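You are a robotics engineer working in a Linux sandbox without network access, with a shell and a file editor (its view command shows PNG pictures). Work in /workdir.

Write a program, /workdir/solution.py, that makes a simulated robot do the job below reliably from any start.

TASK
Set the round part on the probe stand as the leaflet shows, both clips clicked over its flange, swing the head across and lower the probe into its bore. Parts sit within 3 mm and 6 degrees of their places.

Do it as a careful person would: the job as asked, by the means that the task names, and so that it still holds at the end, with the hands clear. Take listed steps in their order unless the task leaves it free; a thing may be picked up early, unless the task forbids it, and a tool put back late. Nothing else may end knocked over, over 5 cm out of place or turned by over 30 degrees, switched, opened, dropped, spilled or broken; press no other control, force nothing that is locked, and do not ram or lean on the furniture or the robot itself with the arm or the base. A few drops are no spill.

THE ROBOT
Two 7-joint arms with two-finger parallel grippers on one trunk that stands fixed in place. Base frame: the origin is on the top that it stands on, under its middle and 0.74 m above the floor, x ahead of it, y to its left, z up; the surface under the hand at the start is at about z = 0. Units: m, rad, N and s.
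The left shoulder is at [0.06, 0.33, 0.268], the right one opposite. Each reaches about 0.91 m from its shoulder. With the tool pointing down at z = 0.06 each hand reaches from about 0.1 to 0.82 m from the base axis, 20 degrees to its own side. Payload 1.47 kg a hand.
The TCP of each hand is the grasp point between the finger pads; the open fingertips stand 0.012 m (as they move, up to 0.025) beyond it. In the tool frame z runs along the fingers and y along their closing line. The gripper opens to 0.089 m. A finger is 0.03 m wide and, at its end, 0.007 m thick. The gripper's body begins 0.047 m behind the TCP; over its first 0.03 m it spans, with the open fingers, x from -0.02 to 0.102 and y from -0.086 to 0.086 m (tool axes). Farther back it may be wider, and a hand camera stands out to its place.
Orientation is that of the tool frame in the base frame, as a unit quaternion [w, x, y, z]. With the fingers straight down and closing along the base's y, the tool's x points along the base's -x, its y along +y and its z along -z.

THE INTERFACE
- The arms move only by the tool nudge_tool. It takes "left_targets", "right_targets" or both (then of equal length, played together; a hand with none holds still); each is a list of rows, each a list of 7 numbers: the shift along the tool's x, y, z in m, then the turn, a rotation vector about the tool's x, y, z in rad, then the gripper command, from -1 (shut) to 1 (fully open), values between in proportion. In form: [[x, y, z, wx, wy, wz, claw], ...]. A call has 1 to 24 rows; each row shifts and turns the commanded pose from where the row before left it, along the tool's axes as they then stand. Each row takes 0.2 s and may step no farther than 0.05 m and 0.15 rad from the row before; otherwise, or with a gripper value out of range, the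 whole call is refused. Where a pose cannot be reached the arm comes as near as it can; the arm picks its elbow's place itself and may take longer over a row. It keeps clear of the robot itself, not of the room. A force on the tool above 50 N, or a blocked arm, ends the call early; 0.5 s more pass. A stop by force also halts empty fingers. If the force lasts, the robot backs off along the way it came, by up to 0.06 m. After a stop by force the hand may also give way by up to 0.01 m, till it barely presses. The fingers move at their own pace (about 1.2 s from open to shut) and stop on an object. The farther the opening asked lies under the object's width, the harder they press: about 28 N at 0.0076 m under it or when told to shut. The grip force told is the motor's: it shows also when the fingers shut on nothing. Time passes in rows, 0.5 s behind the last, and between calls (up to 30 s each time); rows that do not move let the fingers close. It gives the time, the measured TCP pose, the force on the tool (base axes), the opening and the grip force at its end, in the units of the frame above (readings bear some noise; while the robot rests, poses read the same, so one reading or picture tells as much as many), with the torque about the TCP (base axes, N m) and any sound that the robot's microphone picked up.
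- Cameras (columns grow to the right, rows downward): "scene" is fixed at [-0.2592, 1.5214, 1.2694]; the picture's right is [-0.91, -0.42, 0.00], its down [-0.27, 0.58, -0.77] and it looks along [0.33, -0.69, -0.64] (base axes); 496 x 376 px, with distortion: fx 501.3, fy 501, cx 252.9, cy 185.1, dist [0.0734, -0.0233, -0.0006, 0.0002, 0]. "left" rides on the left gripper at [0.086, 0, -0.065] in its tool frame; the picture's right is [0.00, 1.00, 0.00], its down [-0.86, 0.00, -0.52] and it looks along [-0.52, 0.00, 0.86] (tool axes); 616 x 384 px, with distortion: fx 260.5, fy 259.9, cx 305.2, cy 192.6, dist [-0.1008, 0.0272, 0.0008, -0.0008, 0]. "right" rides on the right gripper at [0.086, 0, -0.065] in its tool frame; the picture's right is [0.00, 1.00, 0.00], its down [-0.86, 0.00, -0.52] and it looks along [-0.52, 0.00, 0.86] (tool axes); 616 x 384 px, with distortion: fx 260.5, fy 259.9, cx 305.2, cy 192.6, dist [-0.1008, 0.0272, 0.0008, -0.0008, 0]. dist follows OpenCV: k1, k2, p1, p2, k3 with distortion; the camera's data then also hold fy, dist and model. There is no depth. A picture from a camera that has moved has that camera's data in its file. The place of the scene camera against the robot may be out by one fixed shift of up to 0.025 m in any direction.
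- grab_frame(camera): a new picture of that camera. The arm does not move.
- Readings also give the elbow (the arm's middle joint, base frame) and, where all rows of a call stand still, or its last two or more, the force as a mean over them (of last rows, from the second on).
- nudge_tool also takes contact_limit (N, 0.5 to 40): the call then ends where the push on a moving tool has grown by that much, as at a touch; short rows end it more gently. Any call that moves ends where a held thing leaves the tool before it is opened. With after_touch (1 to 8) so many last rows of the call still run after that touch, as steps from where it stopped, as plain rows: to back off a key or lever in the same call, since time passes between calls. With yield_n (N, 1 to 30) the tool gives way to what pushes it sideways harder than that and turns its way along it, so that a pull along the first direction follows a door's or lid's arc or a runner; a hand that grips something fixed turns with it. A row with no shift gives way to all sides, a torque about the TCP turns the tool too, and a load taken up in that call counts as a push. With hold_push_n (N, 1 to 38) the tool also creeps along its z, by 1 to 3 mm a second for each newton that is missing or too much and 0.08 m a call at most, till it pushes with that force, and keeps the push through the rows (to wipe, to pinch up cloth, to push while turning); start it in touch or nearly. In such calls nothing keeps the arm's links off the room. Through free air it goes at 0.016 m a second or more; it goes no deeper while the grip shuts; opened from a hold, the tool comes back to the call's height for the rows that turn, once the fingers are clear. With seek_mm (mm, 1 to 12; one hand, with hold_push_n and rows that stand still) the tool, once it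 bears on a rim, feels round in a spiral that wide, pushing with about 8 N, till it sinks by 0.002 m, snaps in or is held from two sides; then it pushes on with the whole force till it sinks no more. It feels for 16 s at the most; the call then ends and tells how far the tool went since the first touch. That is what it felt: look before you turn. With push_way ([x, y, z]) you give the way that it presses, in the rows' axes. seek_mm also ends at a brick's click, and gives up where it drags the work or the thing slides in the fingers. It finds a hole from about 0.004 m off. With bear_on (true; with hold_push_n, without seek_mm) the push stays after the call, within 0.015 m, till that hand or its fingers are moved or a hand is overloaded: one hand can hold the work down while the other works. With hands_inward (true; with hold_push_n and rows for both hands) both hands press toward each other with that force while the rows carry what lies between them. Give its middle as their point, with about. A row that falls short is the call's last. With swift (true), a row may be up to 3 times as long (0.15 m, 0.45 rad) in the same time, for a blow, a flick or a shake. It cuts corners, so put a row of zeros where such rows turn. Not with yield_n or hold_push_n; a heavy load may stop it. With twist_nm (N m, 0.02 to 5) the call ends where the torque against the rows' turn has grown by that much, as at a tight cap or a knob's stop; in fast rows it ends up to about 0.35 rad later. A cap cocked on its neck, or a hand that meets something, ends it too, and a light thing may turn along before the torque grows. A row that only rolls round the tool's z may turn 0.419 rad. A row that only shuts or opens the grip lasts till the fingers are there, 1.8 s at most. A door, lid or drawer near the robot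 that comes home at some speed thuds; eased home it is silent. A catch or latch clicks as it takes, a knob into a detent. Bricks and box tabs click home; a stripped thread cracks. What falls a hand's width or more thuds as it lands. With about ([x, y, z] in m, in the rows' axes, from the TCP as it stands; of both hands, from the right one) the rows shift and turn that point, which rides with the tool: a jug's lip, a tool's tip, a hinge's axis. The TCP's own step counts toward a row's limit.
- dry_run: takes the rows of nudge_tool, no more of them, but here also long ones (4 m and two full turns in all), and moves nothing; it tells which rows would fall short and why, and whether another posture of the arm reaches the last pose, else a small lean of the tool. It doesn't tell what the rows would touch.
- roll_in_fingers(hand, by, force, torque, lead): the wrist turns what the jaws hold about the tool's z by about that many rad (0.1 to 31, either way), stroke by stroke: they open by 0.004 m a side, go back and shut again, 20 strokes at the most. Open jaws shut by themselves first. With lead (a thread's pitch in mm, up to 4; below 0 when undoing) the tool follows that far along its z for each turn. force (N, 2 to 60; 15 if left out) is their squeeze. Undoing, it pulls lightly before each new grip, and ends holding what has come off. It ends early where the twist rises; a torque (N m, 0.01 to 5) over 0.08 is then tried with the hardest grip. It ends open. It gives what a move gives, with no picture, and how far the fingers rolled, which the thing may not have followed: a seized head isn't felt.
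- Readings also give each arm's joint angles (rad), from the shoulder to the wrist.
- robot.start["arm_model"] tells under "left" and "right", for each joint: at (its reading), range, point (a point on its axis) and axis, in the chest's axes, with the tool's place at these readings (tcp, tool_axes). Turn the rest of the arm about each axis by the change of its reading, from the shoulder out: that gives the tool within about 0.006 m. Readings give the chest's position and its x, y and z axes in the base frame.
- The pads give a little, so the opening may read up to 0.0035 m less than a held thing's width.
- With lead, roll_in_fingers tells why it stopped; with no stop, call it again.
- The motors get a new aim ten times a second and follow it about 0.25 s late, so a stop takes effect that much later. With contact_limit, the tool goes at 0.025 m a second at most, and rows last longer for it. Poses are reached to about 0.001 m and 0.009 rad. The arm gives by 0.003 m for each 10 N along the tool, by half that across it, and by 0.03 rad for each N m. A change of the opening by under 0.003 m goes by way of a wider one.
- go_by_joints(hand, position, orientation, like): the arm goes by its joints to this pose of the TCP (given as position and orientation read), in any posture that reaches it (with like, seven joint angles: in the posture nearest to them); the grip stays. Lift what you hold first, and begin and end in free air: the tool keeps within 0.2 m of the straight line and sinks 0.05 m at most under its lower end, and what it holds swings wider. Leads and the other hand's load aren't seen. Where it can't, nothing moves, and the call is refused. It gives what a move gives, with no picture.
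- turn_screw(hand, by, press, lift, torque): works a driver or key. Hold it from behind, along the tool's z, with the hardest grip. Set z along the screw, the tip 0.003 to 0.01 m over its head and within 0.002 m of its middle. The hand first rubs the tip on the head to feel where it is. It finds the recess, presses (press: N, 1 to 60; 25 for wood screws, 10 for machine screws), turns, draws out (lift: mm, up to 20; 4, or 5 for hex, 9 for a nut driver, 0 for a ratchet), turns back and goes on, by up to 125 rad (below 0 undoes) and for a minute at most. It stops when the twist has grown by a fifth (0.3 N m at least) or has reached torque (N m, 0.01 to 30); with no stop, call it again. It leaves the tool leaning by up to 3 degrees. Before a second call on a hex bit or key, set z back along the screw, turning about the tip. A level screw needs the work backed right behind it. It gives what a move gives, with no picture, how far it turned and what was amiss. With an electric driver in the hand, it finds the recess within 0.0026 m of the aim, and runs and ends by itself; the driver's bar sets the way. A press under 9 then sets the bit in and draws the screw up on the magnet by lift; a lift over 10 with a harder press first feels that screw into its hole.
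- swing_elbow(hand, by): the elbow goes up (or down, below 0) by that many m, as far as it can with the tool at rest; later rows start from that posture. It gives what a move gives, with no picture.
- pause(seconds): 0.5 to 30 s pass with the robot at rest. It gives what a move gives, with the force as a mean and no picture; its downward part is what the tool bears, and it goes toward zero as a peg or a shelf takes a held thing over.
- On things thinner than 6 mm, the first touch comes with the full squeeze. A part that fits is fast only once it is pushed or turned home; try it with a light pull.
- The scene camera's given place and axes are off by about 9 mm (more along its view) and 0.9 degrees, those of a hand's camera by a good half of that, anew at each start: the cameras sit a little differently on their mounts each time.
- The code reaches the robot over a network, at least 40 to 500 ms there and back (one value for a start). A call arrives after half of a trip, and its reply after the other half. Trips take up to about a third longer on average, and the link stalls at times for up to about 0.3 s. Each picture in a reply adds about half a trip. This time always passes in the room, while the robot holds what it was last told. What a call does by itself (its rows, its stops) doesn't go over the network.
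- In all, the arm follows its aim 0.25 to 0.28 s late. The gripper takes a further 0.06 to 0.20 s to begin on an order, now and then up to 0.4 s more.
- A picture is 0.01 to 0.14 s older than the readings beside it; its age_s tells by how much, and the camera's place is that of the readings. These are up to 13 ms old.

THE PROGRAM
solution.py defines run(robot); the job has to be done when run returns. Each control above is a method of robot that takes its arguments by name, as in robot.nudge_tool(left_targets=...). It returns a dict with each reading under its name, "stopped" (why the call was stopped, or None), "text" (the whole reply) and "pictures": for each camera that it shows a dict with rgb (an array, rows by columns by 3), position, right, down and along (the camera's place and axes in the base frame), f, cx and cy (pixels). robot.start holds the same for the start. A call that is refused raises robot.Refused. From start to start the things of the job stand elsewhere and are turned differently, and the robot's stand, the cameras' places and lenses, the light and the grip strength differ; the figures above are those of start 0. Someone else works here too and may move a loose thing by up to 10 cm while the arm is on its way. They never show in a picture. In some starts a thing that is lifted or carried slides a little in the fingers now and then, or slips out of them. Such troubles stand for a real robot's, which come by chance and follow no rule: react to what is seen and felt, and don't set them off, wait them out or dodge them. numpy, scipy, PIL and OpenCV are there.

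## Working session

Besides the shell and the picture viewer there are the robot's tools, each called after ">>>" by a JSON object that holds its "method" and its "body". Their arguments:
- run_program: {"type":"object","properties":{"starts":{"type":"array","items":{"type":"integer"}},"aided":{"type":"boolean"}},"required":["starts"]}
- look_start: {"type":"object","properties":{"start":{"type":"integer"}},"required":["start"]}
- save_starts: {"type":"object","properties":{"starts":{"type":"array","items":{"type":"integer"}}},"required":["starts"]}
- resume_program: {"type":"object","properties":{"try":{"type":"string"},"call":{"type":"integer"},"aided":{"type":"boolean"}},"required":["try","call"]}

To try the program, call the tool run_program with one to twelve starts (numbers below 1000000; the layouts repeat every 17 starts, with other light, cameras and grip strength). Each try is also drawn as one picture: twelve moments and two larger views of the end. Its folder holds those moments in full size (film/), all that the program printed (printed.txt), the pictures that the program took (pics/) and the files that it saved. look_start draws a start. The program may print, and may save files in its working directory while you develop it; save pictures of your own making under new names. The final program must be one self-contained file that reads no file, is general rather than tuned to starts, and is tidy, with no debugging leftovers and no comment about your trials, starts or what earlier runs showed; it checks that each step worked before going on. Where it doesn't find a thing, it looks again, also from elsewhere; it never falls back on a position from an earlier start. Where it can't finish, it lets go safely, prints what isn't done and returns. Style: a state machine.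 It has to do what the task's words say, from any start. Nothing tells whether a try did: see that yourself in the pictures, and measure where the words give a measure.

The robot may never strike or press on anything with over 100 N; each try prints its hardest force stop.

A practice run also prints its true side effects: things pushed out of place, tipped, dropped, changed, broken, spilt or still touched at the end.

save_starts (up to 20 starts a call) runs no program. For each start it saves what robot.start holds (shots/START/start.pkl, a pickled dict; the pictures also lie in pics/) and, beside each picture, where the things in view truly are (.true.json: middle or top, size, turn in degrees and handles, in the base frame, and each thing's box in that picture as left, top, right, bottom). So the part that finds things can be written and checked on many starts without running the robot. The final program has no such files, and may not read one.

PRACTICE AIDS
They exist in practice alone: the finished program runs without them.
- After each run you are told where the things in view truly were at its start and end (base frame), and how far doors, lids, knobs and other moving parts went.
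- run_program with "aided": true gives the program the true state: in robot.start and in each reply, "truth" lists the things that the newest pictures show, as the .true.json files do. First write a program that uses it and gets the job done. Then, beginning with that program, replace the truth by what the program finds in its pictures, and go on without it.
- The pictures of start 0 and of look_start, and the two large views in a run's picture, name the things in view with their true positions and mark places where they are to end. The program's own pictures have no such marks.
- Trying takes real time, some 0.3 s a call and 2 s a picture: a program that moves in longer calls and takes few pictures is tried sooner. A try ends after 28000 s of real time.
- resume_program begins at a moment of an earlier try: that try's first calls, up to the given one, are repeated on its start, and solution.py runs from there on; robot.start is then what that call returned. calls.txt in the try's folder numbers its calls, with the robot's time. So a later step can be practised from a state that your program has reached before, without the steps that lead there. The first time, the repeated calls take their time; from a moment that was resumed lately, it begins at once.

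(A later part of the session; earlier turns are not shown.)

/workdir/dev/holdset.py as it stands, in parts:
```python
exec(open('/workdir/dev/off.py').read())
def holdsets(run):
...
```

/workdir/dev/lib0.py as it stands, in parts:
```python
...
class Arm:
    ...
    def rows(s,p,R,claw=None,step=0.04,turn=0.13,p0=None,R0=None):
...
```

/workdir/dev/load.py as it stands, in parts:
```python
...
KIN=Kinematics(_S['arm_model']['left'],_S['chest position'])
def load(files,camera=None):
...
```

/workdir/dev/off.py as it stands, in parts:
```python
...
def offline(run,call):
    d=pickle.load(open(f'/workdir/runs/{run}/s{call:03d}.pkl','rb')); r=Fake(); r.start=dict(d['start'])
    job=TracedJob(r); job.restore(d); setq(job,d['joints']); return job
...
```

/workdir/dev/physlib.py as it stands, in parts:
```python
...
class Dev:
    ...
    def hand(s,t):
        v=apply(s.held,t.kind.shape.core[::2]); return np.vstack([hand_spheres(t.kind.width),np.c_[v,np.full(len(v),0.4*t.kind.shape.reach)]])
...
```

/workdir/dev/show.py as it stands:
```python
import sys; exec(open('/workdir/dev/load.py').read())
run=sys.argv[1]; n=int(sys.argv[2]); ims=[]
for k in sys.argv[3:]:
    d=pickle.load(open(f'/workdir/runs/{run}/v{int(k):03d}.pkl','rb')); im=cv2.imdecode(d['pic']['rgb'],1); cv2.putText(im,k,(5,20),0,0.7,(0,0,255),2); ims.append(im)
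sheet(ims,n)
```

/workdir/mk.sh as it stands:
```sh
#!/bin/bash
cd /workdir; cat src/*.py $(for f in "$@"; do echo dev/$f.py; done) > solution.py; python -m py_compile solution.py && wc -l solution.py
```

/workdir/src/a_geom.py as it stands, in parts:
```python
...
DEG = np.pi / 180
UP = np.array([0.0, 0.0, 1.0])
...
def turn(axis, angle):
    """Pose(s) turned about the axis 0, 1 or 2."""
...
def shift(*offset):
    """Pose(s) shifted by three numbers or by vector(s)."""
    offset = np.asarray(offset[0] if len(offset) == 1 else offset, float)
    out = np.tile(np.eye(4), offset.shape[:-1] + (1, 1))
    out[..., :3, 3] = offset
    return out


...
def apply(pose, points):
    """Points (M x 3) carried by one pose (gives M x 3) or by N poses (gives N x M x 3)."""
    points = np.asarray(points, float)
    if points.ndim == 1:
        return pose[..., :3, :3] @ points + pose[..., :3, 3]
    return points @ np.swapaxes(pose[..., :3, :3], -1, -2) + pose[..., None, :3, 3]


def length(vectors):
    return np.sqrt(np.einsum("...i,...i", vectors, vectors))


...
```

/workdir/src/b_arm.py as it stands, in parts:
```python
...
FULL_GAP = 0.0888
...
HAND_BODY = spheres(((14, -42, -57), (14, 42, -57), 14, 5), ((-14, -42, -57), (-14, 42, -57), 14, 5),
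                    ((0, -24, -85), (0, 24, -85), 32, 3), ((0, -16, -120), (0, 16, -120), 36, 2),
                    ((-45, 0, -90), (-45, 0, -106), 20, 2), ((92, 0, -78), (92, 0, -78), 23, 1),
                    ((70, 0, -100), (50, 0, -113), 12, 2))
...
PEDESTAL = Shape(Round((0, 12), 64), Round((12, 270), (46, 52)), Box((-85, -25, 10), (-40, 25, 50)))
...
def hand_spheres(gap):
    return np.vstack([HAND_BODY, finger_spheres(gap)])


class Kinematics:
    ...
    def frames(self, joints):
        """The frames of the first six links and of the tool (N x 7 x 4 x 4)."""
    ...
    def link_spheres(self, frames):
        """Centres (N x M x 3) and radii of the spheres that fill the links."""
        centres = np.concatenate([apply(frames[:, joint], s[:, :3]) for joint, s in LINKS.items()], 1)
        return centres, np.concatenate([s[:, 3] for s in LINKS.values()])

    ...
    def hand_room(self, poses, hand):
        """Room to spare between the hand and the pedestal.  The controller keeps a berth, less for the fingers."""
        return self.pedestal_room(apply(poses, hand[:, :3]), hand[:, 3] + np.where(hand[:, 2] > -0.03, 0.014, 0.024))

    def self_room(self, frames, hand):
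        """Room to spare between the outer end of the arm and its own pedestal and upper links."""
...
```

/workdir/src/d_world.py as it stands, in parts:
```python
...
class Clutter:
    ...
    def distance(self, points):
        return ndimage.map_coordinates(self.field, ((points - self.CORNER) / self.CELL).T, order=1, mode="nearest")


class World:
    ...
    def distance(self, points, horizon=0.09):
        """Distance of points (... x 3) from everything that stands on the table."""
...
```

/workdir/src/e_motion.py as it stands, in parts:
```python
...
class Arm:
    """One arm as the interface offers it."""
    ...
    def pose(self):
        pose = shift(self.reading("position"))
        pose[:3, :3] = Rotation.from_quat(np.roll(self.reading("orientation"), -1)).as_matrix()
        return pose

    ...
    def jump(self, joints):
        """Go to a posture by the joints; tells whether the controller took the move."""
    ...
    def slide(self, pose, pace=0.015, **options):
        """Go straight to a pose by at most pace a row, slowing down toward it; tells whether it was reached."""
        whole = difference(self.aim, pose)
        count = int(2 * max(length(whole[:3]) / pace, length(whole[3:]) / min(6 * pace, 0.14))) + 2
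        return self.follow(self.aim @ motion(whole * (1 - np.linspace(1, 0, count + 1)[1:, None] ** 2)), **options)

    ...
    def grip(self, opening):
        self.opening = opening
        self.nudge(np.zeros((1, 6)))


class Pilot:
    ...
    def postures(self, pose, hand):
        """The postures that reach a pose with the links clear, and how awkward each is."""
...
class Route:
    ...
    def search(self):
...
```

View /workdir/runs/027_start38/film.png

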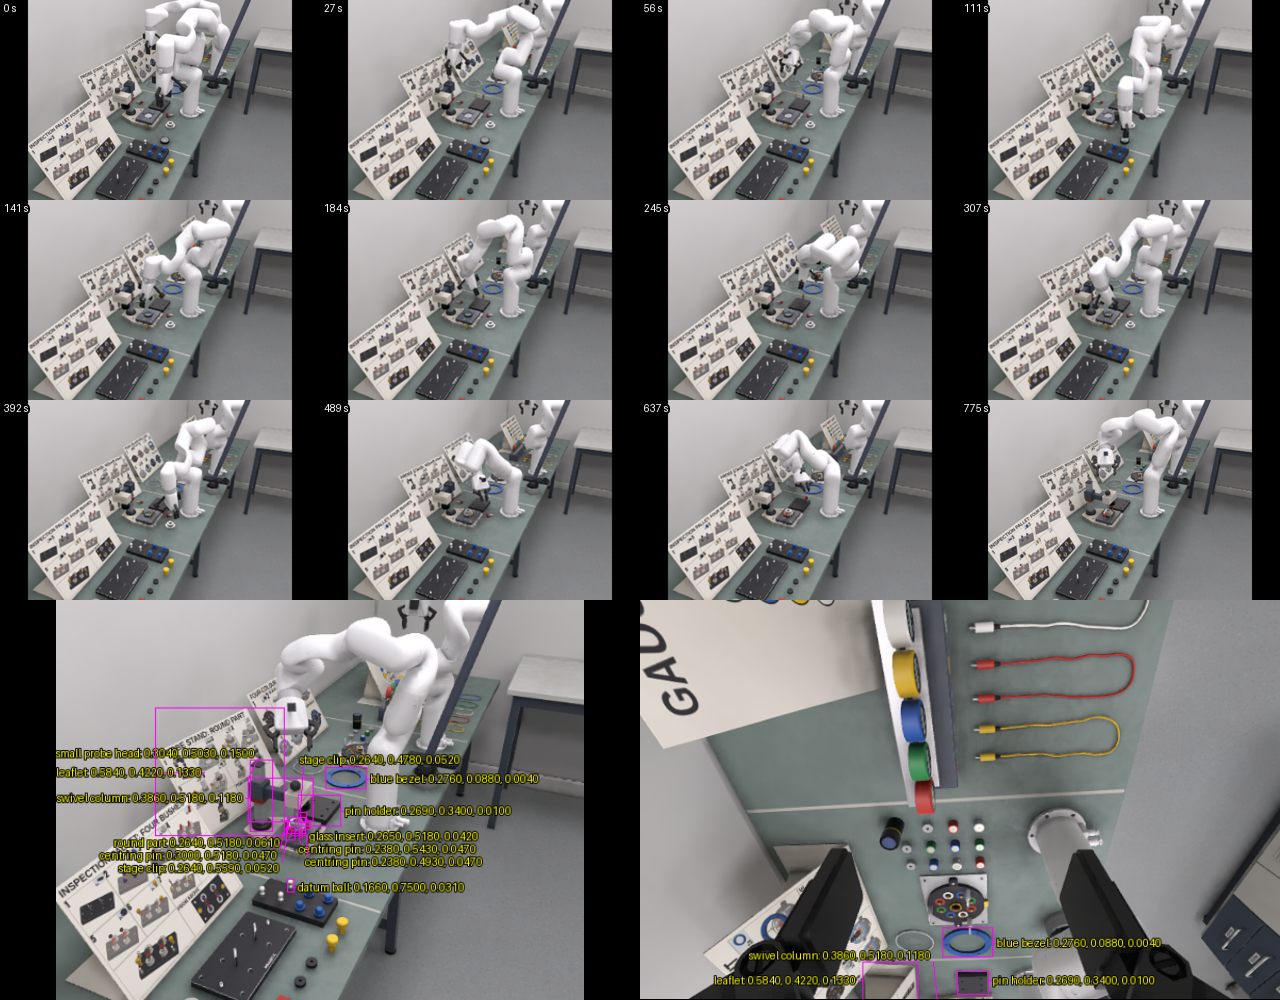

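```bash
cd /workdir && for r in runs/02[3-7]_*; do echo "== $r"; grep -E '^# (plan|load|SETBACK)' $r/log.txt | grep -v 'is to be seen' | awk '/plan/{printf "\n%s", $0; next} {printf " |%s", $0}' | sed 's/# //g; s/  */ /g; s/lift \[[^]]*\]//; s/width [0-9.]*//; s/load \(\[[^]]*\]\) \[[^]]*\]/\1/g; s/stopped (left hand)://; s/; the commanded.*//' | cut -c1-230; echo; done 2>&1 | grep -v '^$' | head -90
```

```text
== runs/023_start36
plan the glass insert [264. 319.] 5.0 lean 0 0   at [ 3. -0. 29.3] |[-0.3 -0.7 0.7] |[ 0.5 -0. -0.1]
plan centring pin 1 [299. 319.] 2.0 lean 20 20   at [19.2 0. 40.2] |[-2.4 0.1 2.5] |[-1.9 0.1 2.8] |[ 0.6 0.1 -0.6]
plan centring pin 2 [239. 344.] 1.8 lean 30 30   at [22.5 0. 38.6] |SETBACK the arm does not keep to its route
plan centring pin 2 [239. 344.] 1.7 lean 0 0   at [ 9. -0. 41.4] |[-3.1 0.2 3. ] |[-1.4 -0.9 1.1] |[-1.5 0.4 1.5] |SETBACK the hand cannot bring the centring pin to its place |[ 1.1 0.2 -0.6]
plan centring pin 2 [239. 344.] 1.4 lean 0 0   at [-9. -0. 41.4] |[-3.9 -0.6 3. ] |[-0.2 0.7 0.7]
plan centring pin 3 [239. 293.] 1.8 lean 30 30   at [22.5 0. 38.6] |SETBACK the arm does not keep to its route
plan centring pin 3 [239. 293.] 2.4 lean 30 30   at [22.5 0. 40.1] |SETBACK the arm does not keep to its route
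plan centring pin 3 [239. 293.] 2.2 lean 30 30   at [22.5 -0. 38.6] |SETBACK the arm does not keep to its route
plan centring pin 3 [239. 293.] 2.1 lean 30 30   at [22.5 -0. 38.6] |SETBACK the arm does not keep to its route
plan centring pin 3 [239. 293.] 2.4 lean 20 20   at [16.2 0. 40.2] |[-2.4 -0.3 2.4] |[-0.2 -0.4 0.6]
plan the round part [264. 319.] 4.2 lean 40 40   at [19.3 -0. 33.4] |[ 2.1 0. -1.4] |[-0.2 -0.2 -0.1]
plan the holder [239. 95.] 7.6 lean 13 80   at [-48.9 0. 30.5] |[-0.7 0. 1.7] |[-4.6 0.2 2.6] |[-3.9 -0.4 1.5] |[-3.1 0.3 1.5] |SETBACK the hand cannot bring the clip to its place |[ 2.1 -0.6 0. ] |[ 0.7 0.3 -0.2]
plan the holder [239. 94.] 4.1 lean 8 80   at [-51.9 -0. 29. ] |[-0.5 0.2 0.6] |[-3.7 0. 3.2] |[-3.8 0.2 0.6] |[-3. -0.2 1.4] |SETBACK the hand cannot bring the clip to its place |[ 1.7 0. -0.2] |[ 0. -0.1 -0.3]
plan the table [382. -12.] 2.7 lean 2 2   at [-52.5 -0. 19. ] |[-1.6 -0.4 1.6] |[-4.7 0.5 2.6] |[-0.1 -0.1 0.9]
plan the holder [239. 95.] 4.1 lean 8 80   at [-51.9 0. 29. ] |[ 0.4 -0.2 0.3] |[-3.6 0.4 1.8] |[-2.4 -0.1 2. ] |[-3.1 0.1 1.2] |[-2.5 -0.2 1.3] |SETBACK the hand cannot bring the clip to its place |[ 0.4 -0. 0.3]
plan the holder [239. 95.] 4.5 lean 8 80   at [-51.9 -0. 29. ] |[-1.5 0. 1.8] |[-1.8 -0.5 1.2] |[-2.6 0.6 1.6] |[-2.6 -0.2 1.5] |[-2.5 0.2 1.2] |SETBACK the hand cannot bring the clip to its place |[ 1.6 0.3 -1.4] |[ 0.7 -0.4 0.2]
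plan the holder [239. 94.] 3.4 lean 9 80   at [-51.9 0. 29. ] |[ 0.3 -0.3 1.1] |[-3.5 0.4 2.1] |[-2.5 0.4 1.7] |[-3. -0.1 1.4] |[-3.1 -0.3 0.9] |SETBACK the hand cannot bring the clip to its place |[ 2.3 -0.1 -0.6] |[ 1.3 0. -0.5]
plan the holder [239. 95.] 3.1 lean 8 80   at [-51.9 0. 29. ] |[-2.4 0. 2.1] |[-3.4 -0.3 2.2] |[-2.7 0.2 1.3] |[-2.7 0.3 1. ] |[-1.8 -0.1 1.3] |SETBACK the hand cannot bring the clip to its place |[ 2.8 0. -1. ] |[ 1. -0.2 -0.7]
plan the holder [239. 94.] 3.3 lean 9 80   at [-51.9 -0. 29. ] |[-1.1 0.4 2.4] |[-3.2 0.2 2.5] |[-3.9 -0.2 0.9] |[-2.8 -0.3 1.8] |SETBACK the hand cannot bring the clip to its place |[0.1 0.2 0.6]
plan the holder [239. 95.] 3.7 lean 10 80   at [-51.9 -0. 30.5] |[ 0.2 -0.3 0.4] |[-2.9 0.1 1.8] |[-2.3 -0.1 1. ] |[-1.6 -0.3 0.4] |[ 0.1 -0.4 -0.3]
plan the left clip [264. 369.] 0.7 lean 11 10   at [-7. 0. 61.9] |[-2.1 -0.2 1.8] |[-0.8 -0. 1.3] |[ 0.5 0.1 -0.2]
plan the holder [239. 94.] 4.0 lean 7 80   at [-51.9 -0. 27.5] |[0.2 0.3 0.6] |[-3.1 0.2 1.9] |[-3.2 0.3 1. ] |[-1.3 -0.5 1.3] |[-3. -0.4 1. ] |SETBACK the hand cannot bring the clip to its place |SETBACK the hand cannot bring the
== runs/023_start38
plan the glass insert [264. 517.] 4.4 lean 0 0   at [ 0. -0. 29.3] |[-1.2 -0.4 0.8] |[ 0.5 -0.3 -0.3]
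plan centring pin 1 [300. 517.] 1.8 lean 20 20   at [19.2 0. 40.2] |[-2.8 0.1 2.4] |[-1.1 -1.2 2.5] |[ 0.6 0.1 -0.6]
plan centring pin 2 [239. 543.] 1.1 lean 0 0   at [ 9. 0. 41.4] |[-4.8 -0.7 4.1] |SETBACK the hand is caught
plan centring pin 2 [239. 543.] 1.0 lean 0 0   at [ 9. -0. 41.4] |[-4.4 -0.4 2.3] |[-0.7 0.1 1.8] |[-1.1 0.5 1.3] |[-0.4 -0.3 0.1]
plan the table [162. 643.] 1.1 lean 0 0   at [21. 0. 21.9] |[-3.9 0.2 3. ] |[-0.3 0.5 1.8] |[-0.3 -0.2 -0.1]
plan centring pin 3 [239. 492.] 6.0 lean 60 30   at [ 1.5 -0. 43.1] |[-4.9 0.3 2.2] |[ 1.7 -0.9 0.8] |[ 0.8 -0.3 -0.2]
plan the round part [264. 517.] 2.1 lean 10 10   at [11.8 0. 36.9] |[ 0.5 0.7 -0.5] |[-0.6 -1.3 -0.4]
plan the left clip [264. 567.] 5.4 lean 10 90   at [-52.5 0. 20.5] |[-3.5 0.5 2.4] |[-3.2 0.4 2.7] |[-0.6 -0.3 -0.6] |SETBACK the clip does not click home |[-1.5 -0.2 -2.1] |SETBACK the arm does not keep to its route |SETBACK the 
== runs/023_start39
plan the glass insert [264. 318.] 6.8 lean 20 20   at [14.4 -0. 28.9] |SETBACK the arm does not keep to its route
plan the glass insert [264. 318.] 6.6 lean 20 20   at [14.4 -0. 28.9] |[-1.5 0.1 2.1] |[ 4.9 -0.1 -2.7] |SETBACK the hand cannot bring the glass insert to its place |SETBACK the hand cannot bring the glass insert to its place |SET
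== runs/023_start43
plan the glass insert [263. 518.] 6.6 lean 60 60   at [-21.1 -0. 24.3] |[-0.9 -0.2 0.3] |[-0.2 0.1 -0.1]
plan centring pin 1 [299. 518.] 1.4 lean 20 20   at [19.2 -0. 40.2] |[-0.7 -0.8 0.8] |[-2.3 0.2 2.3] |[-0. 0.4 0.1]
plan centring pin 2 [238. 543.] 1.0 lean 0 0   at [ 9. 0. 41.4] |[-3.8 -0.8 3.1] |[-2.3 1.1 1.3] |[-1.2 0.1 1.6] |SETBACK the hand cannot bring the centring pin to its place |[ 0.8 -1.3 0.3]
plan centring pin 2 [238. 543.] 1.7 lean 0 0   at [-9. -0. 41.4] |SETBACK the fingers touched something on their way to the centring pin
plan centring pin 2 [238. 543.] 0.7 lean 0 0   at [ 9. -0. 41.4] |[-2.6 0.3 1.5] |[-2.4 0.6 4.1] |[-0.7 -0.4 0.8]
plan centring pin 3 [238. 492.] 2.1 lean 30 30   at [-22.5 0. 38.6] |[-0.6 -0. -0.3] |[ 0.3 -0.4 0.4]
plan the round part [263. 518.] 2.2 lean 0 0   at [ 0. -0. 37.2] |[-0.2 -0.7 -0.4] |[ 0.6 -0.5 0. ]
plan the table [134. 646.] 2.0 lean 9 9   at [ 8.7 -0. 22.6] |[-5. 0.2 5.5] |[-1.3 -1.5 -0.3] |[-1. 0.7 -0. ] |SETBACK the hand cannot bring the clip to its place |[ 1.2 0.1 -1.8] |SETBACK the hand cannot bring the clip to its pla
== runs/024_start4
== runs/025_start4
== runs/026_start38
plan the glass insert [264. 517.] 4.7 lean 0 0   at [ 9. -0. 29.3] |[-0.4 -0.1 0.2] |[-0.8 -0.2 -0.5] |[-0.4 -0.5 0.2]
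plan centring pin 1 [300. 517.] 2.1 lean 20 20   at [19.2 0. 40.2] |[-0.6 0. -0.4] |[-0.3 -0.3 -0. ] |[-0.3 -0.2 0. ] |[-0.3 -0.3 0. ] |SETBACK the centring pin keeps sliding in the fingers |[-0.5 0.2 -0.1]
plan centring pin 1 [300. 517.] 2.1 lean 20 20   at [19.2 -0. 35.7] |[-0.6 0.3 -0.1] |[-0.2 -0.4 0.2] |[-0.2 -0.5 0.2] |[-0.2 -0.5 -0. ] |SETBACK the centring pin keeps sliding in the fingers |[-0.3 0.3 0.4]
plan centring pin 1 [300. 517.] 3.2 lean 20 20   at [19.2 -0. 35.7] |[-0.1 0.1 -0.1] |[ 1.6 -0.3 4.5] |[-0.5 -0.2 0.3] |[-0.4 -0.3 0.4] |SETBACK the centring pin keeps sliding in the fingers |[-0.3 0. 0.3]
plan centring pin 1 [300. 517.] 3.3 lean 50 50   at [-28.1 0. 35.4] |[-0.5 -0. 0.2] |[ 0.3 -0.1 0.8] |[-0.6 0.2 -0.4] |[-0.5 0.2 -0.4] |SETBACK the centring pin keeps sliding in the fingers |[-0.9 0. 0.1]
plan centring pin 1 [300. 517.] 2.9 lean 40 40   at [-25.5 0. 32. ] |[-0.3 -0.1 0.2] |[-0.4 0.1 1.5] |[-0.4 0.1 1.6] |[-0.4 0.1 1.6] |SETBACK the centring pin keeps sliding in the fingers |[-0.5 -0. 0.6]
plan centring pin 1 [300. 517.] 3.5 lean 20 20   at [19.2 -0. 40.2] |[-0.4 -0.3 -0.2] |[ 0.1 -0.3 1.3] |[ 0.2 -0.2 1.5] |[ 0.2 -0.2 1.5] |SETBACK the centring pin keeps sliding in the fingers |[ 0.5 -0.2 1.9]
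plan centring pin 1 [300. 517.] 3.9 lean 40 40   at [25.5 0. 32. ] |[-0.4 0.2 0.1] |[-0.2 -0.4 0. ] |[-0.3 -0.3 -0. ] |[ 0. -0.4 0.3] |SETBACK the centring pin keeps sliding in the fingers |[-0.2 0.1 -0.2]
plan centring pin 1 [300. 517.] 4.2 lean 0 0   at [ 9. -0. 47.4] |[-0.1 -0.1 -0.2] |[-0.3 0.3 -0.1] |[-0.2 0.2 0.3] |[-0.3 0.2 0. ] |SETBACK the centring pin keeps sliding in the fingers |[-0.3 0. 0.6]
plan centring pin 1 [300. 517.] 3.8 lean 40 40   at [-25.5 0. 27.5] |[-0.2 -0.1 -0.8] |[-0.3 0.1 1. ] |[-0.3 0. 0.9] |[-0.3 0.1 0.9] |SETBACK the centring pin keeps sliding in the fingers |[-0.6 -0.1 0.7]
plan centring pin 1 [300. 517.] 4.4 lean 10 10   at [15.6 -0. 42.6] |[-0. -0.1 -0. ] |SETBACK the hand is caught, or has lost its load
== runs/026_start39
plan the glass insert [264. 318.] 6.9 lean 20 20   at [14.4 0. 28.9] |SETBACK the fingers touched something on their way to the glass insert |SETBACK the arm stopped on its way ( the arm was blocked (arm near the robot's body)
plan the glass insert [264. 318.] 6.6 lean 60 60   at [-21.1 0. 24.3] |[-1.7 0.3 0.6] |[-0.1 -0.2 -0.1] |[-1.8 -0.1 2.3] |[-0.7 -0.4 0.5] |SETBACK the glass insert keeps sliding in the fingers |SETBACK the arm stopped on its way (
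== runs/026_start40
plan the glass insert [264. 367.] 5.6 lean 0 0   at [ 9. -0. 29.3] |[-0.4 -0.1 0.8] |[ 0.2 -0.5 0.4] |[ 0.4 -0.8 0.6] |[ 0. -0.7 -0. ] |SETBACK the glass insert keeps sliding in the fingers |[-0.4 0.2 -0. ]
plan the glass insert [264. 367.] 5.6 lean 0 0   at [ 0. -0. 29.3] |[-0.4 -0.6 0.3] |[ 0.4 -0.1 1.4] |[ 0.4 -0.1 1.2] |[0.4 0. 1.3] |SETBACK the glass insert keeps sliding in the fingers |[-0.1 -0.1 0.5]
plan the glass insert [264. 367.] 5.1 lean 0 0   at [ 0. 0. 29.3] |[-0.7 0.1 0.6] |[-0.1 -0.2 0.4] |[-0.1 -0.3 0.1] |[-0.1 -0.4 0.1] |SETBACK the glass insert keeps sliding in the fingers |[-0.2 0. -0. ]
plan the glass insert [264. 367.] 5.6 lean 0 0   at [ 0. 0. 29.3] |[-0.4 -0.5 0.3] |[-0.4 -0.2 0. ] |[-0.4 0. 0.2] |[-0.4 0. 0.2] |SETBACK the glass insert keeps sliding in the fingers |[-0.4 -0.4 -0. ]
plan the glass insert [264. 367.] 5.6 lean 0 0   at [ 0. -0. 29.3] |[-0.4 -0.6 0. ] |[-0.8 0.5 0.8] |[-0.7 0.5 0.5] |[-0.7 0.4 0.6] |SETBACK the glass insert keeps sliding in the fingers |[-0.4 -0.2 0.5]
plan the glass insert [264. 367.] 5.5 lean 0 0   at [ 3. -0. 29.3] |[-0.6 0.2 0.4] |[-0.8 0.2 -0.1] |[-0.8 0.2 -0.2] |[-0.9 0.1 -0.3] |SETBACK the glass insert keeps sliding in the fingers |[-0.2 0.1 0.5]
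plan the glass insert [264. 367.] 6.4 lean 20 20   at [-14.4 -0. 28.9] |[-0.8 -0.6 0.3] |[-0.3 0.9 0.6] |[-0.4 0.8 1.2] |[-0.4 0.8 1.2] |SETBACK the glass insert keeps sliding in the fingers |[-0.4 -0.3 1. ]
plan the glass insert [264. 367.] 6.6 lean 0 0   at [ 0. 0. 29.3] |[-0.3 -0.5 0.7] |[ 0.2 -0.6 0.4] |[ 0. -0.4 0.3] |[ 0.1 -0.5 0.4] |SETBACK the glass insert keeps sliding in the fingers |[-0.3 -0.1 -0.6]
plan the glass insert [264. 367.] 6.2 lean 0 0   at [ 0. 0. 29.3] |[-0.6 0.1 0.6] |[-0.3 0. 0.4] |[-0.4 -0.2 0. ] |[-0.4 -0.2 0.1] |SETBACK the glass insert keeps sliding in the fingers |[-0.6 0.3 0.1]
plan the glass insert [264. 367.] 6.7 lean 0 0   at [ 0. 0. 29.3] |[-0.5 -0.5 0.3] |[-0.7 0.2 0.2] |[-0.8 0.3 0.1] |[-0.7 0.2 0.3] |SETBACK the glass insert keeps sliding in the fingers |[-0.5 -0.4 0.4]
== runs/026_start43
plan the glass insert [263. 518.] 7.2 lean 60 60   at [-21.1 -0. 24.3] |[-0.8 -0.3 0.5] |[-0.1 0.5 0.3] |[0.3 0.4 0.2]
plan centring pin 1 [299. 518.] 1.7 lean 20 20   at [19.2 0. 40.2] |[ 0.1 -0.1 0.1] |[-0. -0.5 0.6] |[-0.4 -0. -0. ] |[-0.4 -0.1 -0. ] |SETBACK the centring pin keeps sliding in the fingers |[-0.5 -0.5 -0.2]
plan centring pin 1 [299. 518.] 2.3 lean 40 40   at [-25.5 0. 36.5] |[-0.4 0.1 -0.2] |[-0.3 -0. 1.3] |[-0.4 -0. 1.2] |[-0.4 -0. 1.2] |SETBACK the centring pin keeps sliding in the fingers |[-0.1 0. 0.7]
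plan centring pin 1 [299. 518.] 2.8 lean 30 30   at [22.5 0. 34.1] |[-0.5 0.4 -0.2] |[-0.1 -0.6 0.3] |[-0. -0.5 0.5] |[-0. -0.5 0.5] |SETBACK the centring pin keeps sliding in the fingers |[-0.3 0.2 0.3]
plan centring pin 1 [299. 518.] 3.0 lean 20 20   at [19.2 0. 40.2] |[ 0.1 -0.2 0.2] |[-0.2 -0.2 0.1] |[-0.3 0. -0.1] |[-0.3 0.1 0.1] |SETBACK the centring pin keeps sliding in the fingers |[-0.4 -0.4 -0.1]
plan centring pin 1 [299. 518.] 3.5 lean 40 40   at [-25.5 0. 32. ] |[-0.6 -0.1 -0.3] |[-0.2 0. -0.6] |[-0.4 -0. -0.1] |[-0.3 -0. -0.5] |SETBACK the centring pin keeps sliding in the fingers |[-0.4 -0. 0.7]
plan centring pin 1 [299. 518.] 3.6 lean 40 40   at [-25.5 0. 36.5] |[-0.4 -0.3 -0.7] |[-0.3 0. 1.5] |[-0.4 -0. 1.2] |[-0.4 -0. 1.2] |SETBACK the centring pin keeps sliding in the fingers |[-0.6 -0. 0.7]
plan centring pin 1 [299. 518.] 3.5 lean 20 20   at [19.2 0. 35.7] |[ 0. -0.2 0. ] |[-0.4 -0.5 0.1] |[-0.6 -0.3 -0.2] |[-0.6 -0.3 -0.2] |SETBACK the centring pin keeps sliding in the fingers |[-0.6 -0.3 -0.2]
plan centring pin 1 [299. 518.] 3.7 lean 20 20   at [19.2 0. 35.7] |[-0.3 -0.7 -0. ] |[-0.1 0.2 0.5] |[-0.2 0.3 0.1] |[-0.2 0.3 0.1] |SETBACK the centring pin keeps sliding in the fingers |[-0.3 -0.3 0.1]
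plan centring pin 1 [299. 518.] 4.5 lean 40 40   at [-25.5 -0. 27.5] |[-0.3 -0.1 -0.3] |[-0.2 0. -0.7] |[-0.3 0. -0.2] |[-0.4 -0. -0.4] |SETBACK the centring pin keeps sliding in the fingers |[-0.3 0. -0.5]
plan centring pin 1 [299. 518.] 4.8 lean 40 40   at [-25.5 -0. 32. ] |[-0.3 -0.2 -0.3] |[-0.5 -0.1 -0.5] |[-0.4 -0.1 -0.7] |[-0.4 -0.1 -0.7] |SETBACK the centring pin keeps sliding in the fingers |[-0.3 -0.1 1. ]
== runs/027_start38
plan the glass insert [264. 517.] 4.7 lean 0 0   at [ 0. -0. 29.3] |[-0.6 -0.2 0. ] |[-0.6 -0.3 0.2]
plan centring pin 1 [300. 517.] 1.8 lean 20 20   at [19.2 0. 40.2] |[-0.5 0.3 -0.1] |[-0.2 -0.5 0. ]
plan centring pin 2 [239. 543.] 1.3 lean 0 0   at [ 9. -0. 41.4] |[-0.4 0.1 -0.3] |[0.1 0.1 1.3]
plan centring pin 3 [239. 492.] 1.6 lean 0 0   at [ 9. -0. 41.4] |[-0.1 -0.2 -0.1] |[-0.1 0.2 -0.6]
plan the round part [264. 517.] 2.0 lean 10 10   at [11.8 0. 36.9] |[ 0.1 0.5 -0.2] |[-0. -0.5 -0.1]
```

```bash
cd /workdir && export OMP_NUM_THREADS=1; python dev/show.py 027_start43 2 12 14 15 17
```

```text
(no output)
```

View /workdir/pics/a.png

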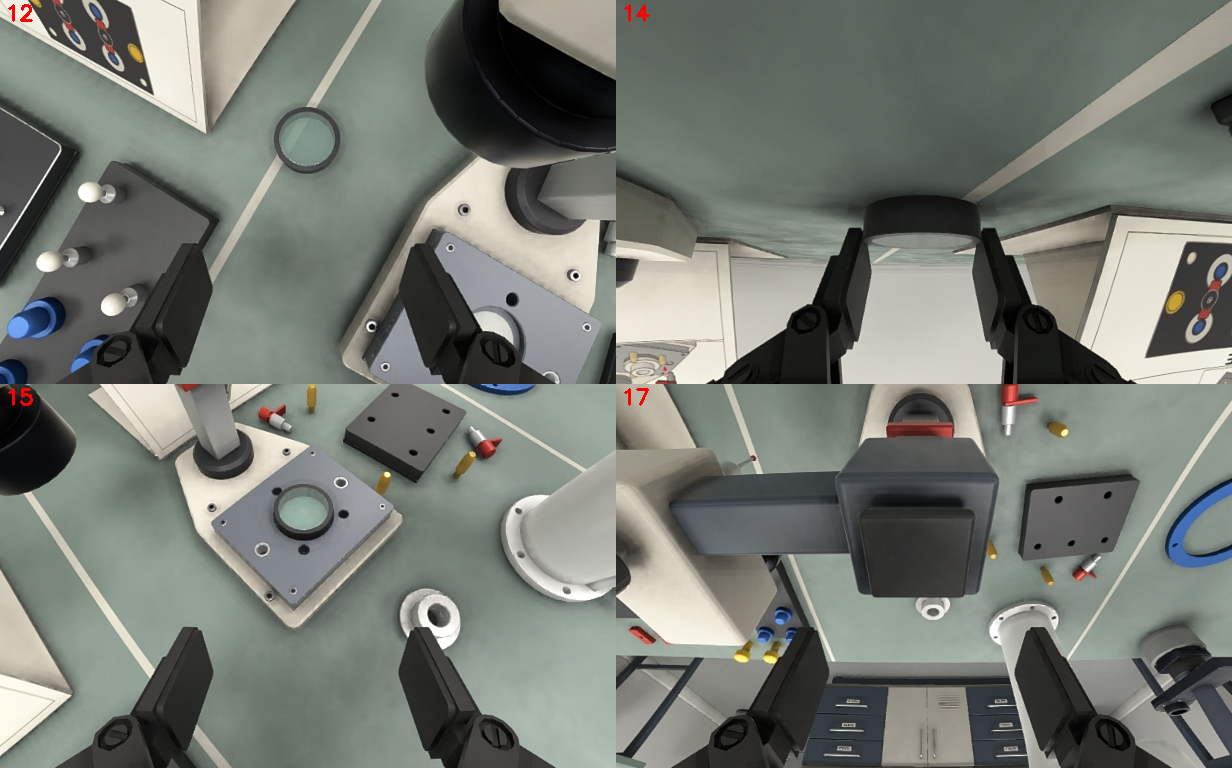

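```bash
cd /workdir && export OMP_NUM_THREADS=1; grep -h -E "robot's body|meet the" runs/02*/log.txt | cut -c1-330 | sort | uniq | head -20; grep -n "robot's body" runs/026_start39/calls.txt | head -3 | cut -c1-300; cat > t.py <<'EOF'
exec(open('/workdir/dev/off.py').read())
job=offline('026_start39',53); q=job.arm.joints; print(q)
def rep(q,gap):
    K=KIN; f=K.frames(q); hand=hand_spheres(gap); c,r=K.link_spheres(f)
    d=PEDESTAL.pieces[1].distance(c[0]-K.base[:3,3])-r
    print('links to pedestal',{int(j):round(d[K.owner==j].min()*1e3) for j in (3,4,5)})
    h=apply(f[0,6],hand[:,:3]); d=PEDESTAL.pieces[1].distance(h-K.base[:3,3])-hand[:,3]; print('hand to ped',(d*1e3).round()); print('self',K.self_room(f,hand))
    C=np.vstack([c[0],h]); R=np.r_[r,hand[:,3]]; O=np.r_[K.owner,[6]*len(hand)]
    D=length(C[:,None]-C)-R[:,None]-R
    print({(a,b):round(D[np.ix_(O==a,O==b)].min()*1e3) for a in (1,2,3) for b in (4,5,6) if b-a>1})
rep(q,0.06); rep(q,0.0888)
T=shift(0,0,-0.0175)@job.arm.pose; P=KIN.postures(T); rep(P[np.square(P-q).sum(1).argmin()],0.06)
EOF
python t.py
```

```text
# SETBACK the arm stopped on its way (stopped (left hand): the arm was blocked (arm near the robot's body); the commanded pose is now the measured one)
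51 t133.5 nudge10 [15.4  0.  42.3] c0.35 {'contact_limit': 4.0} -> [113.3 229.3  59. ] F [-1.0, 0.1, 0.5] gap 60.0 0.1 left hand out of reach, approached as far as the arm can: row 5 (row 5: the arm would meet the robot's body; short by 0.004 m and 0.0 rad)
55 t140.1 go_by_joints -> [113.9 229.   76.5] F [-0.1, -0.9, 0.0] gap 89.0 0.0 stops so far: 1 stopped (left hand): the arm was blocked (arm near the robot's body); the commanded pose is now the measured one [ 2.4 -0.3 -1.4  2.7  3.  -0.8 -2.4] POSTURE [ 2.6 -0.6 -1.4  2.7  2.6 -1.  -2.2]
56 t141.2 go_by_joints -> [113.8 229.   76.5] F [0.9, -0.1, 0.5] gap 89.0 0.0 stops so far: 2 stopped (left hand): the arm was blocked (arm near the robot's body); the commanded pose is now the measured one [ 2.4 -0.3 -1.4  2.7  3.  -0.8 -2.4] POSTURE [ 2.6 -0.6 -1.4  2.7  2.6 -1.  -2.2]
[ 2.354 -0.314 -1.422  2.733  2.951 -0.773 -2.442]
links to pedestal {3: 170, 4: 157, 5: 69}
hand to ped [ 65.  71.  80.  91. 104.  39.  46.  57.  70.  85.  48.  58.  71.  57.  71.  36.  40. 145. 143. 129.  86.  95. 101. 114.  74.  76.  78.  84.  86.  88.  39.  52.  44.  48.  30.  33.  36.
  45.  48.  51.]
self [0.012]
{(1, 4): 125, (1, 5): 70, (1, 6): 59, (2, 4): 132, (2, 5): 175, (2, 6): 255, (3, 5): 35, (3, 6): 165}
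links to pedestal {3: 170, 4: 157, 5: 69}
hand to ped [ 65.  71.  80.  91. 104.  39.  46.  57.  70.  85.  48.  58.  71.  57.  71.  36.  40. 145. 143. 129.  98. 107. 114. 122.  88.  89.  91.  97.  99. 101.  39.  52.  46.  51.  29.  32.  35.
  44.  47.  50.]
self [0.012]
{(1, 4): 125, (1, 5): 70, (1, 6): 59, (2, 4): 132, (2, 5): 175, (2, 6): 255, (3, 5): 35, (3, 6): 165}
links to pedestal {3: 166, 4: 150, 5: 69}
hand to ped [ 65.  71.  80.  91. 104.  39.  47.  57.  70.  85.  48.  58.  71.  57.  72.  36.  40. 145. 143. 129.  86.  95. 102. 114.  75.  77.  79.  85.  87.  89.  39.  52.  45.  49.  31.  34.  37.
  45.  48.  51.]
self [0.012]
{(1, 4): 123, (1, 5): 76, (1, 6): 70, (2, 4): 131, (2, 5): 178, (2, 6): 264, (3, 5): 39, (3, 6): 170}
```

```bash
cd /workdir && cat dev/probe.py; cat > dev/probe2.py <<'EOF'
def run(robot):
    arm=Arm(robot,'left'); K=arm.kinematics; rng=np.random.default_rng(1); out=[]
    arm.slide(shift(0,0,0.38-arm.pose[2,3])@arm.pose,0.045)
    for az,spin in ((-60,0),(-60,180),(10,90),(70,-90)):
        out_dir=apply(turn(2,az*DEG),[1,0,0]); base=K.base[:3,3]
        T0=shift(base+0.24*out_dir+0.3*UP)@turn(2,(az+spin)*DEG)@turn(1,np.pi)
        P=K.postures(T0); P=P[(np.abs(P[:,2])<1.2)&(np.abs(P[:,4])<1)]
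        if not len(P): print('none',az,spin); continue
        q=P[(np.abs(P[:,2])+np.abs(P[:,6])*.3).argmin()]
        if not arm.jump(q): print('refused',az,spin); continue
        for gap in (0.02,0.06,0.0888):
            arm.grip(gap)
            for k in range(18):
                lean=rng.choice([0,10,20,40,60])*DEG; s=(az+spin+rng.uniform(-60,60))*DEG; z=rng.uniform(0.025,0.08)
                R=turn(2,s)@turn(1,np.pi+lean*rng.choice([-1,1]))
                poses=[shift(base+r*out_dir+z*UP)@R for r in [0.24]+list(np.arange(0.19,0.079,-0.005))]
                steps=list(map(difference,[arm.aim,*poses],poses)); rows=[[*map(float,x),float(min(2*gap/FULL_GAP-1,1))] for x in steps]
                try: r=robot.dry_run(left_targets=rows)
                except robot.Refused as e: print(e); continue
                out.append(dict(poses=np.array(poses),gap=gap,text=r['text'],q=arm.joints))
                if len(out)<3: print(r['text'][:700])
    pickle.dump(out,open('probe.pkl','wb'))
EOF
./mk.sh hook probe2
```

```text
def run(robot):
    job,_=begin(robot); job.get_ready(); arm=job.arm; K=arm.kinematics; out=[]; az=-80*DEG; arm.grip(0.024)
    for lean in (0,15,30,45,60):
      for yaw in range(-180,180,20):
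        R=turn(2,az)@turn(1,lean*DEG)@turn(2,yaw*DEG)@turn(1,np.pi); at=lambda r,z: shift(.06+r*np.cos(az),.33+r*np.sin(az),z)@R
        qs=K.postures(at(.2,.12)); qs=qs[job.pilot.is_natural(qs)]
        for flip in (0,1):
            q=qs[(np.abs(qs[:,4])>1.6)==flip]
            if not len(q): continue
            q=q[np.abs(q[:,2]).argmin()]
            if abs(q[2])>0.5 or K.self_room(K.frames(q),hand_spheres(.024))[0]<0: continue
            arm.slide(shift(0,0,.3-arm.pose[2,3])@arm.pose,.045)
            up=K.postures(at(.2,.3))
            if not len(up) or not arm.jump(up[np.abs(up-q).sum(1).argmin()]): continue
            rs=np.arange(.2,.04,-.007)[:23]; poses=[at(r,.035) for r in rs]
            rows=[[*map(float,s),-0.46] for s in map(difference,[arm.aim,*poses],poses)]
            t=robot.dry_run(left_targets=rows)['text']; m=re.search(r'\(row (\d+): (.*?); short by ([\d.]+)',t)
            if m: k=int(m.group(1))-1; r=rs[k]+float(m.group(3)); out.append((lean,yaw,flip,k,r,m.group(2),at(r,.035),q))
    pickle.dump(out,open('probe.pkl','wb'))
2011 solution.py
```

>>> {"method": "run_program", "body": {"starts": [4]}}

```text
start 4: the program ran to its end; ended at 60 s after 233 calls; force stops 0; side effects: none; picture: runs/028_start4/film.png
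truly, at the start (base frame, m): glass insert middle [0.092, 0.66, 0.007], turned 59.0 degrees; round part middle [0.118, 0.519, 0.012], turned -26.0 degrees; centring pin middle [0.285, 0.243, 0.019], turned 30.0 degrees; centring pin middle [0.232, 0.607, 0.019], turned -133.0 degrees; centring pin middle [0.343, 0.246, 0.019], turned 81.0 degrees; stage clip middle [0.166, 0.419, 0.007], turned 115.0 degrees; stage clip middle [0.408, 0.371, 0.007], turned -109.0 degrees; leaflet middle [0.623, -0.115, 0.133], turned -90.0 degrees; blue mandrel middle [0.058, 0.75, 0.025], turned 90.0 degrees; blue mandrel middle [0.112, 0.75, 0.025], turned 90.0 degrees; clear window ring middle [0.436, 0.071, 0.004], turned 90.0 degrees; blue mandrel middle [0.058, 0.804, 0.025], turned 90.0 degrees; datum ball middle [0.166, 0.75, 0.031], turned 90.0 degrees; blue mandrel middle [0.112, 0.804, 0.025], turned 90.0 degrees; datum ball middle [0.166, 0.804, 0.031], turned 90.0 degrees; carrying knob middle [-0.01, 0.818, 0.02], turned 90.0 degrees
truly, at the end (base frame, m): glass insert middle [0.092, 0.66, 0.007], turned 59.0 degrees; round part middle [0.118, 0.519, 0.012], turned -26.0 degrees; centring pin middle [0.285, 0.243, 0.019], turned 30.0 degrees; centring pin middle [0.232, 0.607, 0.019], turned -133.0 degrees; centring pin middle [0.343, 0.246, 0.019], turned 81.0 degrees; stage clip middle [0.166, 0.419, 0.007], turned 115.0 degrees; stage clip middle [0.408, 0.371, 0.007], turned -109.0 degrees; small probe head middle [0.37, 0.6, 0.2], slid to 0.0 (shut 0.0, open 0.05); swivel column middle [0.386, 0.518, 0.118], turned to 0.0 degrees (shut 0.0, open 90.0); leaflet middle [0.623, -0.115, 0.133], turned -90.0 degrees; datum ball middle [0.166, 0.75, 0.031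], turned 90.0 degrees; blue mandrel middle [0.112, 0.75, 0.025], turned 90.0 degrees; clear window ring middle [0.436, 0.071, 0.004], turned 90.0 degrees; blue mandrel middle [0.058, 0.75, 0.025], turned 90.0 degrees; mandrel holder middle [0.139, 0.777, 0.01], turned -90.0 degrees; datum ball middle [0.166, 0.804, 0.031], turned 90.0 degrees
truly, parts that move: swivel column turns from 0 (shut) to 90 (open) degrees: 0 at the start, 0 to 0 on the way, 0 at the end; small probe head slides from 0 (shut) to 50 (open) mm: 0 at the start, 0 to 0 on the way, 0 at the end
left hand would fall short: row 2, 3, 4, 5, 6, 7, 8, 9, 10, 11, 12, 13, 14, 15, 16, 17, 18, 19, 20, 21, 22, 23, 24 (row 2: the arm would meet the robot's body; short by 0.033 m and 0.0 rad; no clear posture reaches the last pose from here)
left hand would fall short: row 20, 21, 22, 23, 24 (row 20: the arm would meet the robot's body; short by 0.007 m and 0.0 rad; no clear posture reaches the last pose from here)
```

```bash
cd /workdir && export OMP_NUM_THREADS=1; cat > t.py <<'EOF'
exec(open('/workdir/dev/load.py').read())
D=pickle.load(open('/workdir/runs/028_start4/probe.pkl','rb')); base=KIN.base[:3,3]; rows=[]
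for d in D:
    m=re.search(r'\(row (\d+): (.*?); short by ([\d.]+)',d['text'])
    if not m or 'body' not in m.group(2): continue
    k=int(m.group(1))-1
    if k<2: continue
    T=d['poses'][k].copy(); out=(T[:3,3]-base)*[1,1,0]; r=length(out); T[:3,3]+=out/r*float(m.group(3))
    hand=hand_spheres(d['gap']); h=apply(T,hand[:,:3]); dist=PEDESTAL.pieces[1].distance(h-base)-hand[:,3]
    P=KIN.postures(T)
    if not len(P): continue
    q=P[np.square(P-d['q']).sum(1).argmin()]
    lean=np.degrees(np.arcsin(T[:3,2]@out/r)); side=np.degrees(np.arcsin(T[:3,1]@out/r)); xo=T[:3,0]@out/r
    rows.append((d['gap']*1e3,lean,side,xo,T[2,3]*1e3,(r+float(m.group(3)))*1e3,KIN.hand_room(T[None],hand)[0]*1e3,KIN.self_room(KIN.frames(q),hand)[0]*1e3,dist[:len(HAND_BODY)].min()*1e3,dist[len(HAND_BODY):].min()*1e3,dist.argmin()))
R=np.array(rows); print(len(D),len(R)); R=R[np.argsort(-R[:,7])]; np.set_printoptions(precision=1); print('gap lean side xo z r handroom self body fingers which'); print(R[:45]); print(np.percentile(R[:,7],[10,25,50,75,90]))
EOF
python t.py
```

```text
216 90
gap lean side xo z r handroom self body fingers which
[[ 20.   -3.8  67.5   0.4  39.  156.9  27.2  27.2  55.3  51.2  33. ]
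 [ 60.   -7.8  38.5   0.8  29.1 139.9  26.2  26.2  50.2  56.9  15. ]
 [ 20.   -6.4  49.8   0.6  42.1 143.9  25.9  25.9  49.9  53.6   5. ]
 [ 88.8  -7.6 -40.1   0.8  33.6 139.   25.7  25.7  49.7  50.1  15. ]
 [ 60.  -31.2 -36.3   0.6  77.9 126.   24.8  24.8  68.8  38.8  24. ]
 [ 20.   -0.4 -87.5  -0.   54.8 165.   24.6  24.6  60.5  48.6  23. ]
 [ 88.8 -45.6 -34.4   0.4  39.5 122.   24.6  24.6  83.9  38.6  24. ]
 [ 88.8 -59.4   6.1   0.5  55.7  93.1  22.9  22.9  73.3  36.9  34. ]
 [ 88.8 -22.7 -63.5   0.2  46.7 139.   22.3  22.3  71.2  36.3  24. ]
 [ 20.  -28.5 -56.5   0.3  40.3 114.   21.4  21.4  56.3  35.4  24. ]
 [ 88.8 -45.7 -34.2  -0.4  41.2 118.1  21.1  21.1  64.   35.1  27. ]
 [ 60.  -60.    1.3   0.5  32.9 100.1  20.8  20.8  81.   34.8  34. ]
 [ 60.  -22.7 -63.5  -0.2  64.1 129.   20.3  20.3  61.8  34.3  27. ]
 [ 88.8  -8.6  30.5   0.8  36.7 136.9  20.3  20.3  44.3  55.6  15. ]
 [ 20.   -8.3  34.    0.8  38.8 135.1  19.6  19.6  43.6  61.   15. ]
 [ 20.  -55.9  17.    0.5  46.  108.1  15.7  15.7  84.4  29.7  34. ]
 [ 20.   -0.1 -89.9  -0.   27.  154.   14.8  14.8  50.5  38.8  23. ]
 [ 88.8 -27.3  58.1   0.3  25.2 128.1  14.5  14.5  67.5  28.5  34. ]
 [ 88.8 -59.9  -3.1  -0.5  33.2  89.1  14.4  14.4  38.4  36.5  27. ]
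 [ 20.  -32.5 -33.3   0.6  55.9 107.1  14.3  14.3  54.4  28.3  24. ]
 [ 60.  -42.8  38.4  -0.4  37.8 115.9  13.9  13.9  61.1  27.9  37. ]
 [ 20.  -53.1  22.6  -0.5  48.3 107.1  13.7  13.7  54.7  27.7  37. ]
 [ 88.8   0.   89.7  -0.   27.1 179.9  17.6  13.7  75.6  41.6  33. ]
 [ 60.   -1.2 -82.8  -0.1  47.9 164.   13.6  13.6  59.6  37.6  23. ]
 [ 88.8   1.2 -83.2   0.1  48.3 175.   11.6  11.6  69.1  35.6  23. ]
 [ 88.8 -60.   -0.1  -0.5  29.2  86.1  11.5  11.5  35.5  36.5  17. ]
 [ 20.  -26.8  58.6   0.3  66.7 104.1  11.3  11.3  45.1  25.3  34. ]
 [ 60.   16.9 -63.2  -0.3  48.1 172.   11.2  11.2  51.1  35.2  23. ]
 [ 20.  -33.7  50.2   0.3  66.2 104.9  10.8  10.8  53.9  24.8  34. ]
 [ 60.  -25.3 -48.2   0.5  65.8 116.1  10.8  10.8  50.   24.8  24. ]
 [ 60.  -31.9  52.4  -0.3  70.4 118.1  10.7  10.7  59.2  24.7  37. ]
 [ 60.  -40.1  41.9  -0.4  51.5 114.1  10.4  10.4  58.2  24.4  37. ]
 [ 60.  -11.8 -76.3   0.1  27.1 129.    9.7   9.7  49.4  33.7  22. ]
 [ 88.8 -23.3 -52.1   0.5  78.  121.1   9.2   9.2  50.9  23.2  24. ]
 [ 88.8 -15.4  72.2   0.2  46.1 126.9   7.8   7.8  51.4  21.8  34. ]
 [ 20.  -24.   62.   -0.2  47.4  99.9   7.6   7.6  38.8  22.4  37. ]
 [ 20.   15.1 -72.4  -0.2  54.9 154.    6.2   6.2  42.9  30.2  23. ]
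 [ 20.  -17.2  62.6  -0.4  32.2 109.9   5.9   5.9  29.9  30.5  17. ]
 [ 60.  -28.7  41.7  -0.6  64.3 116.9   5.6   5.6  29.6  27.9  37. ]
 [ 88.8 -27.5  44.1   0.6  53.8 110.9   5.6   5.6  49.1  19.6  34. ]
 [ 88.8  16.9 -63.2   0.3  69.3 177.    5.    5.   55.5  29.   23. ]
 [ 20.    1.6 -88.1   0.   41.7 137.    4.2   4.2  40.6  28.2  23. ]
 [ 60.   -0.1  89.8  -0.   37.4 154.9   3.5   3.5  51.2  27.5  33. ]
 [ 60.   -7.2 -78.8  -0.1  41.5 136.    3.3   3.3  43.4  27.3  23. ]
 [ 88.8   9.4 -75.2  -0.2  50.1 171.    3.    3.   61.3  27.   23. ]]
[-57.6 -16.    2.9  13.7  21.5]
```

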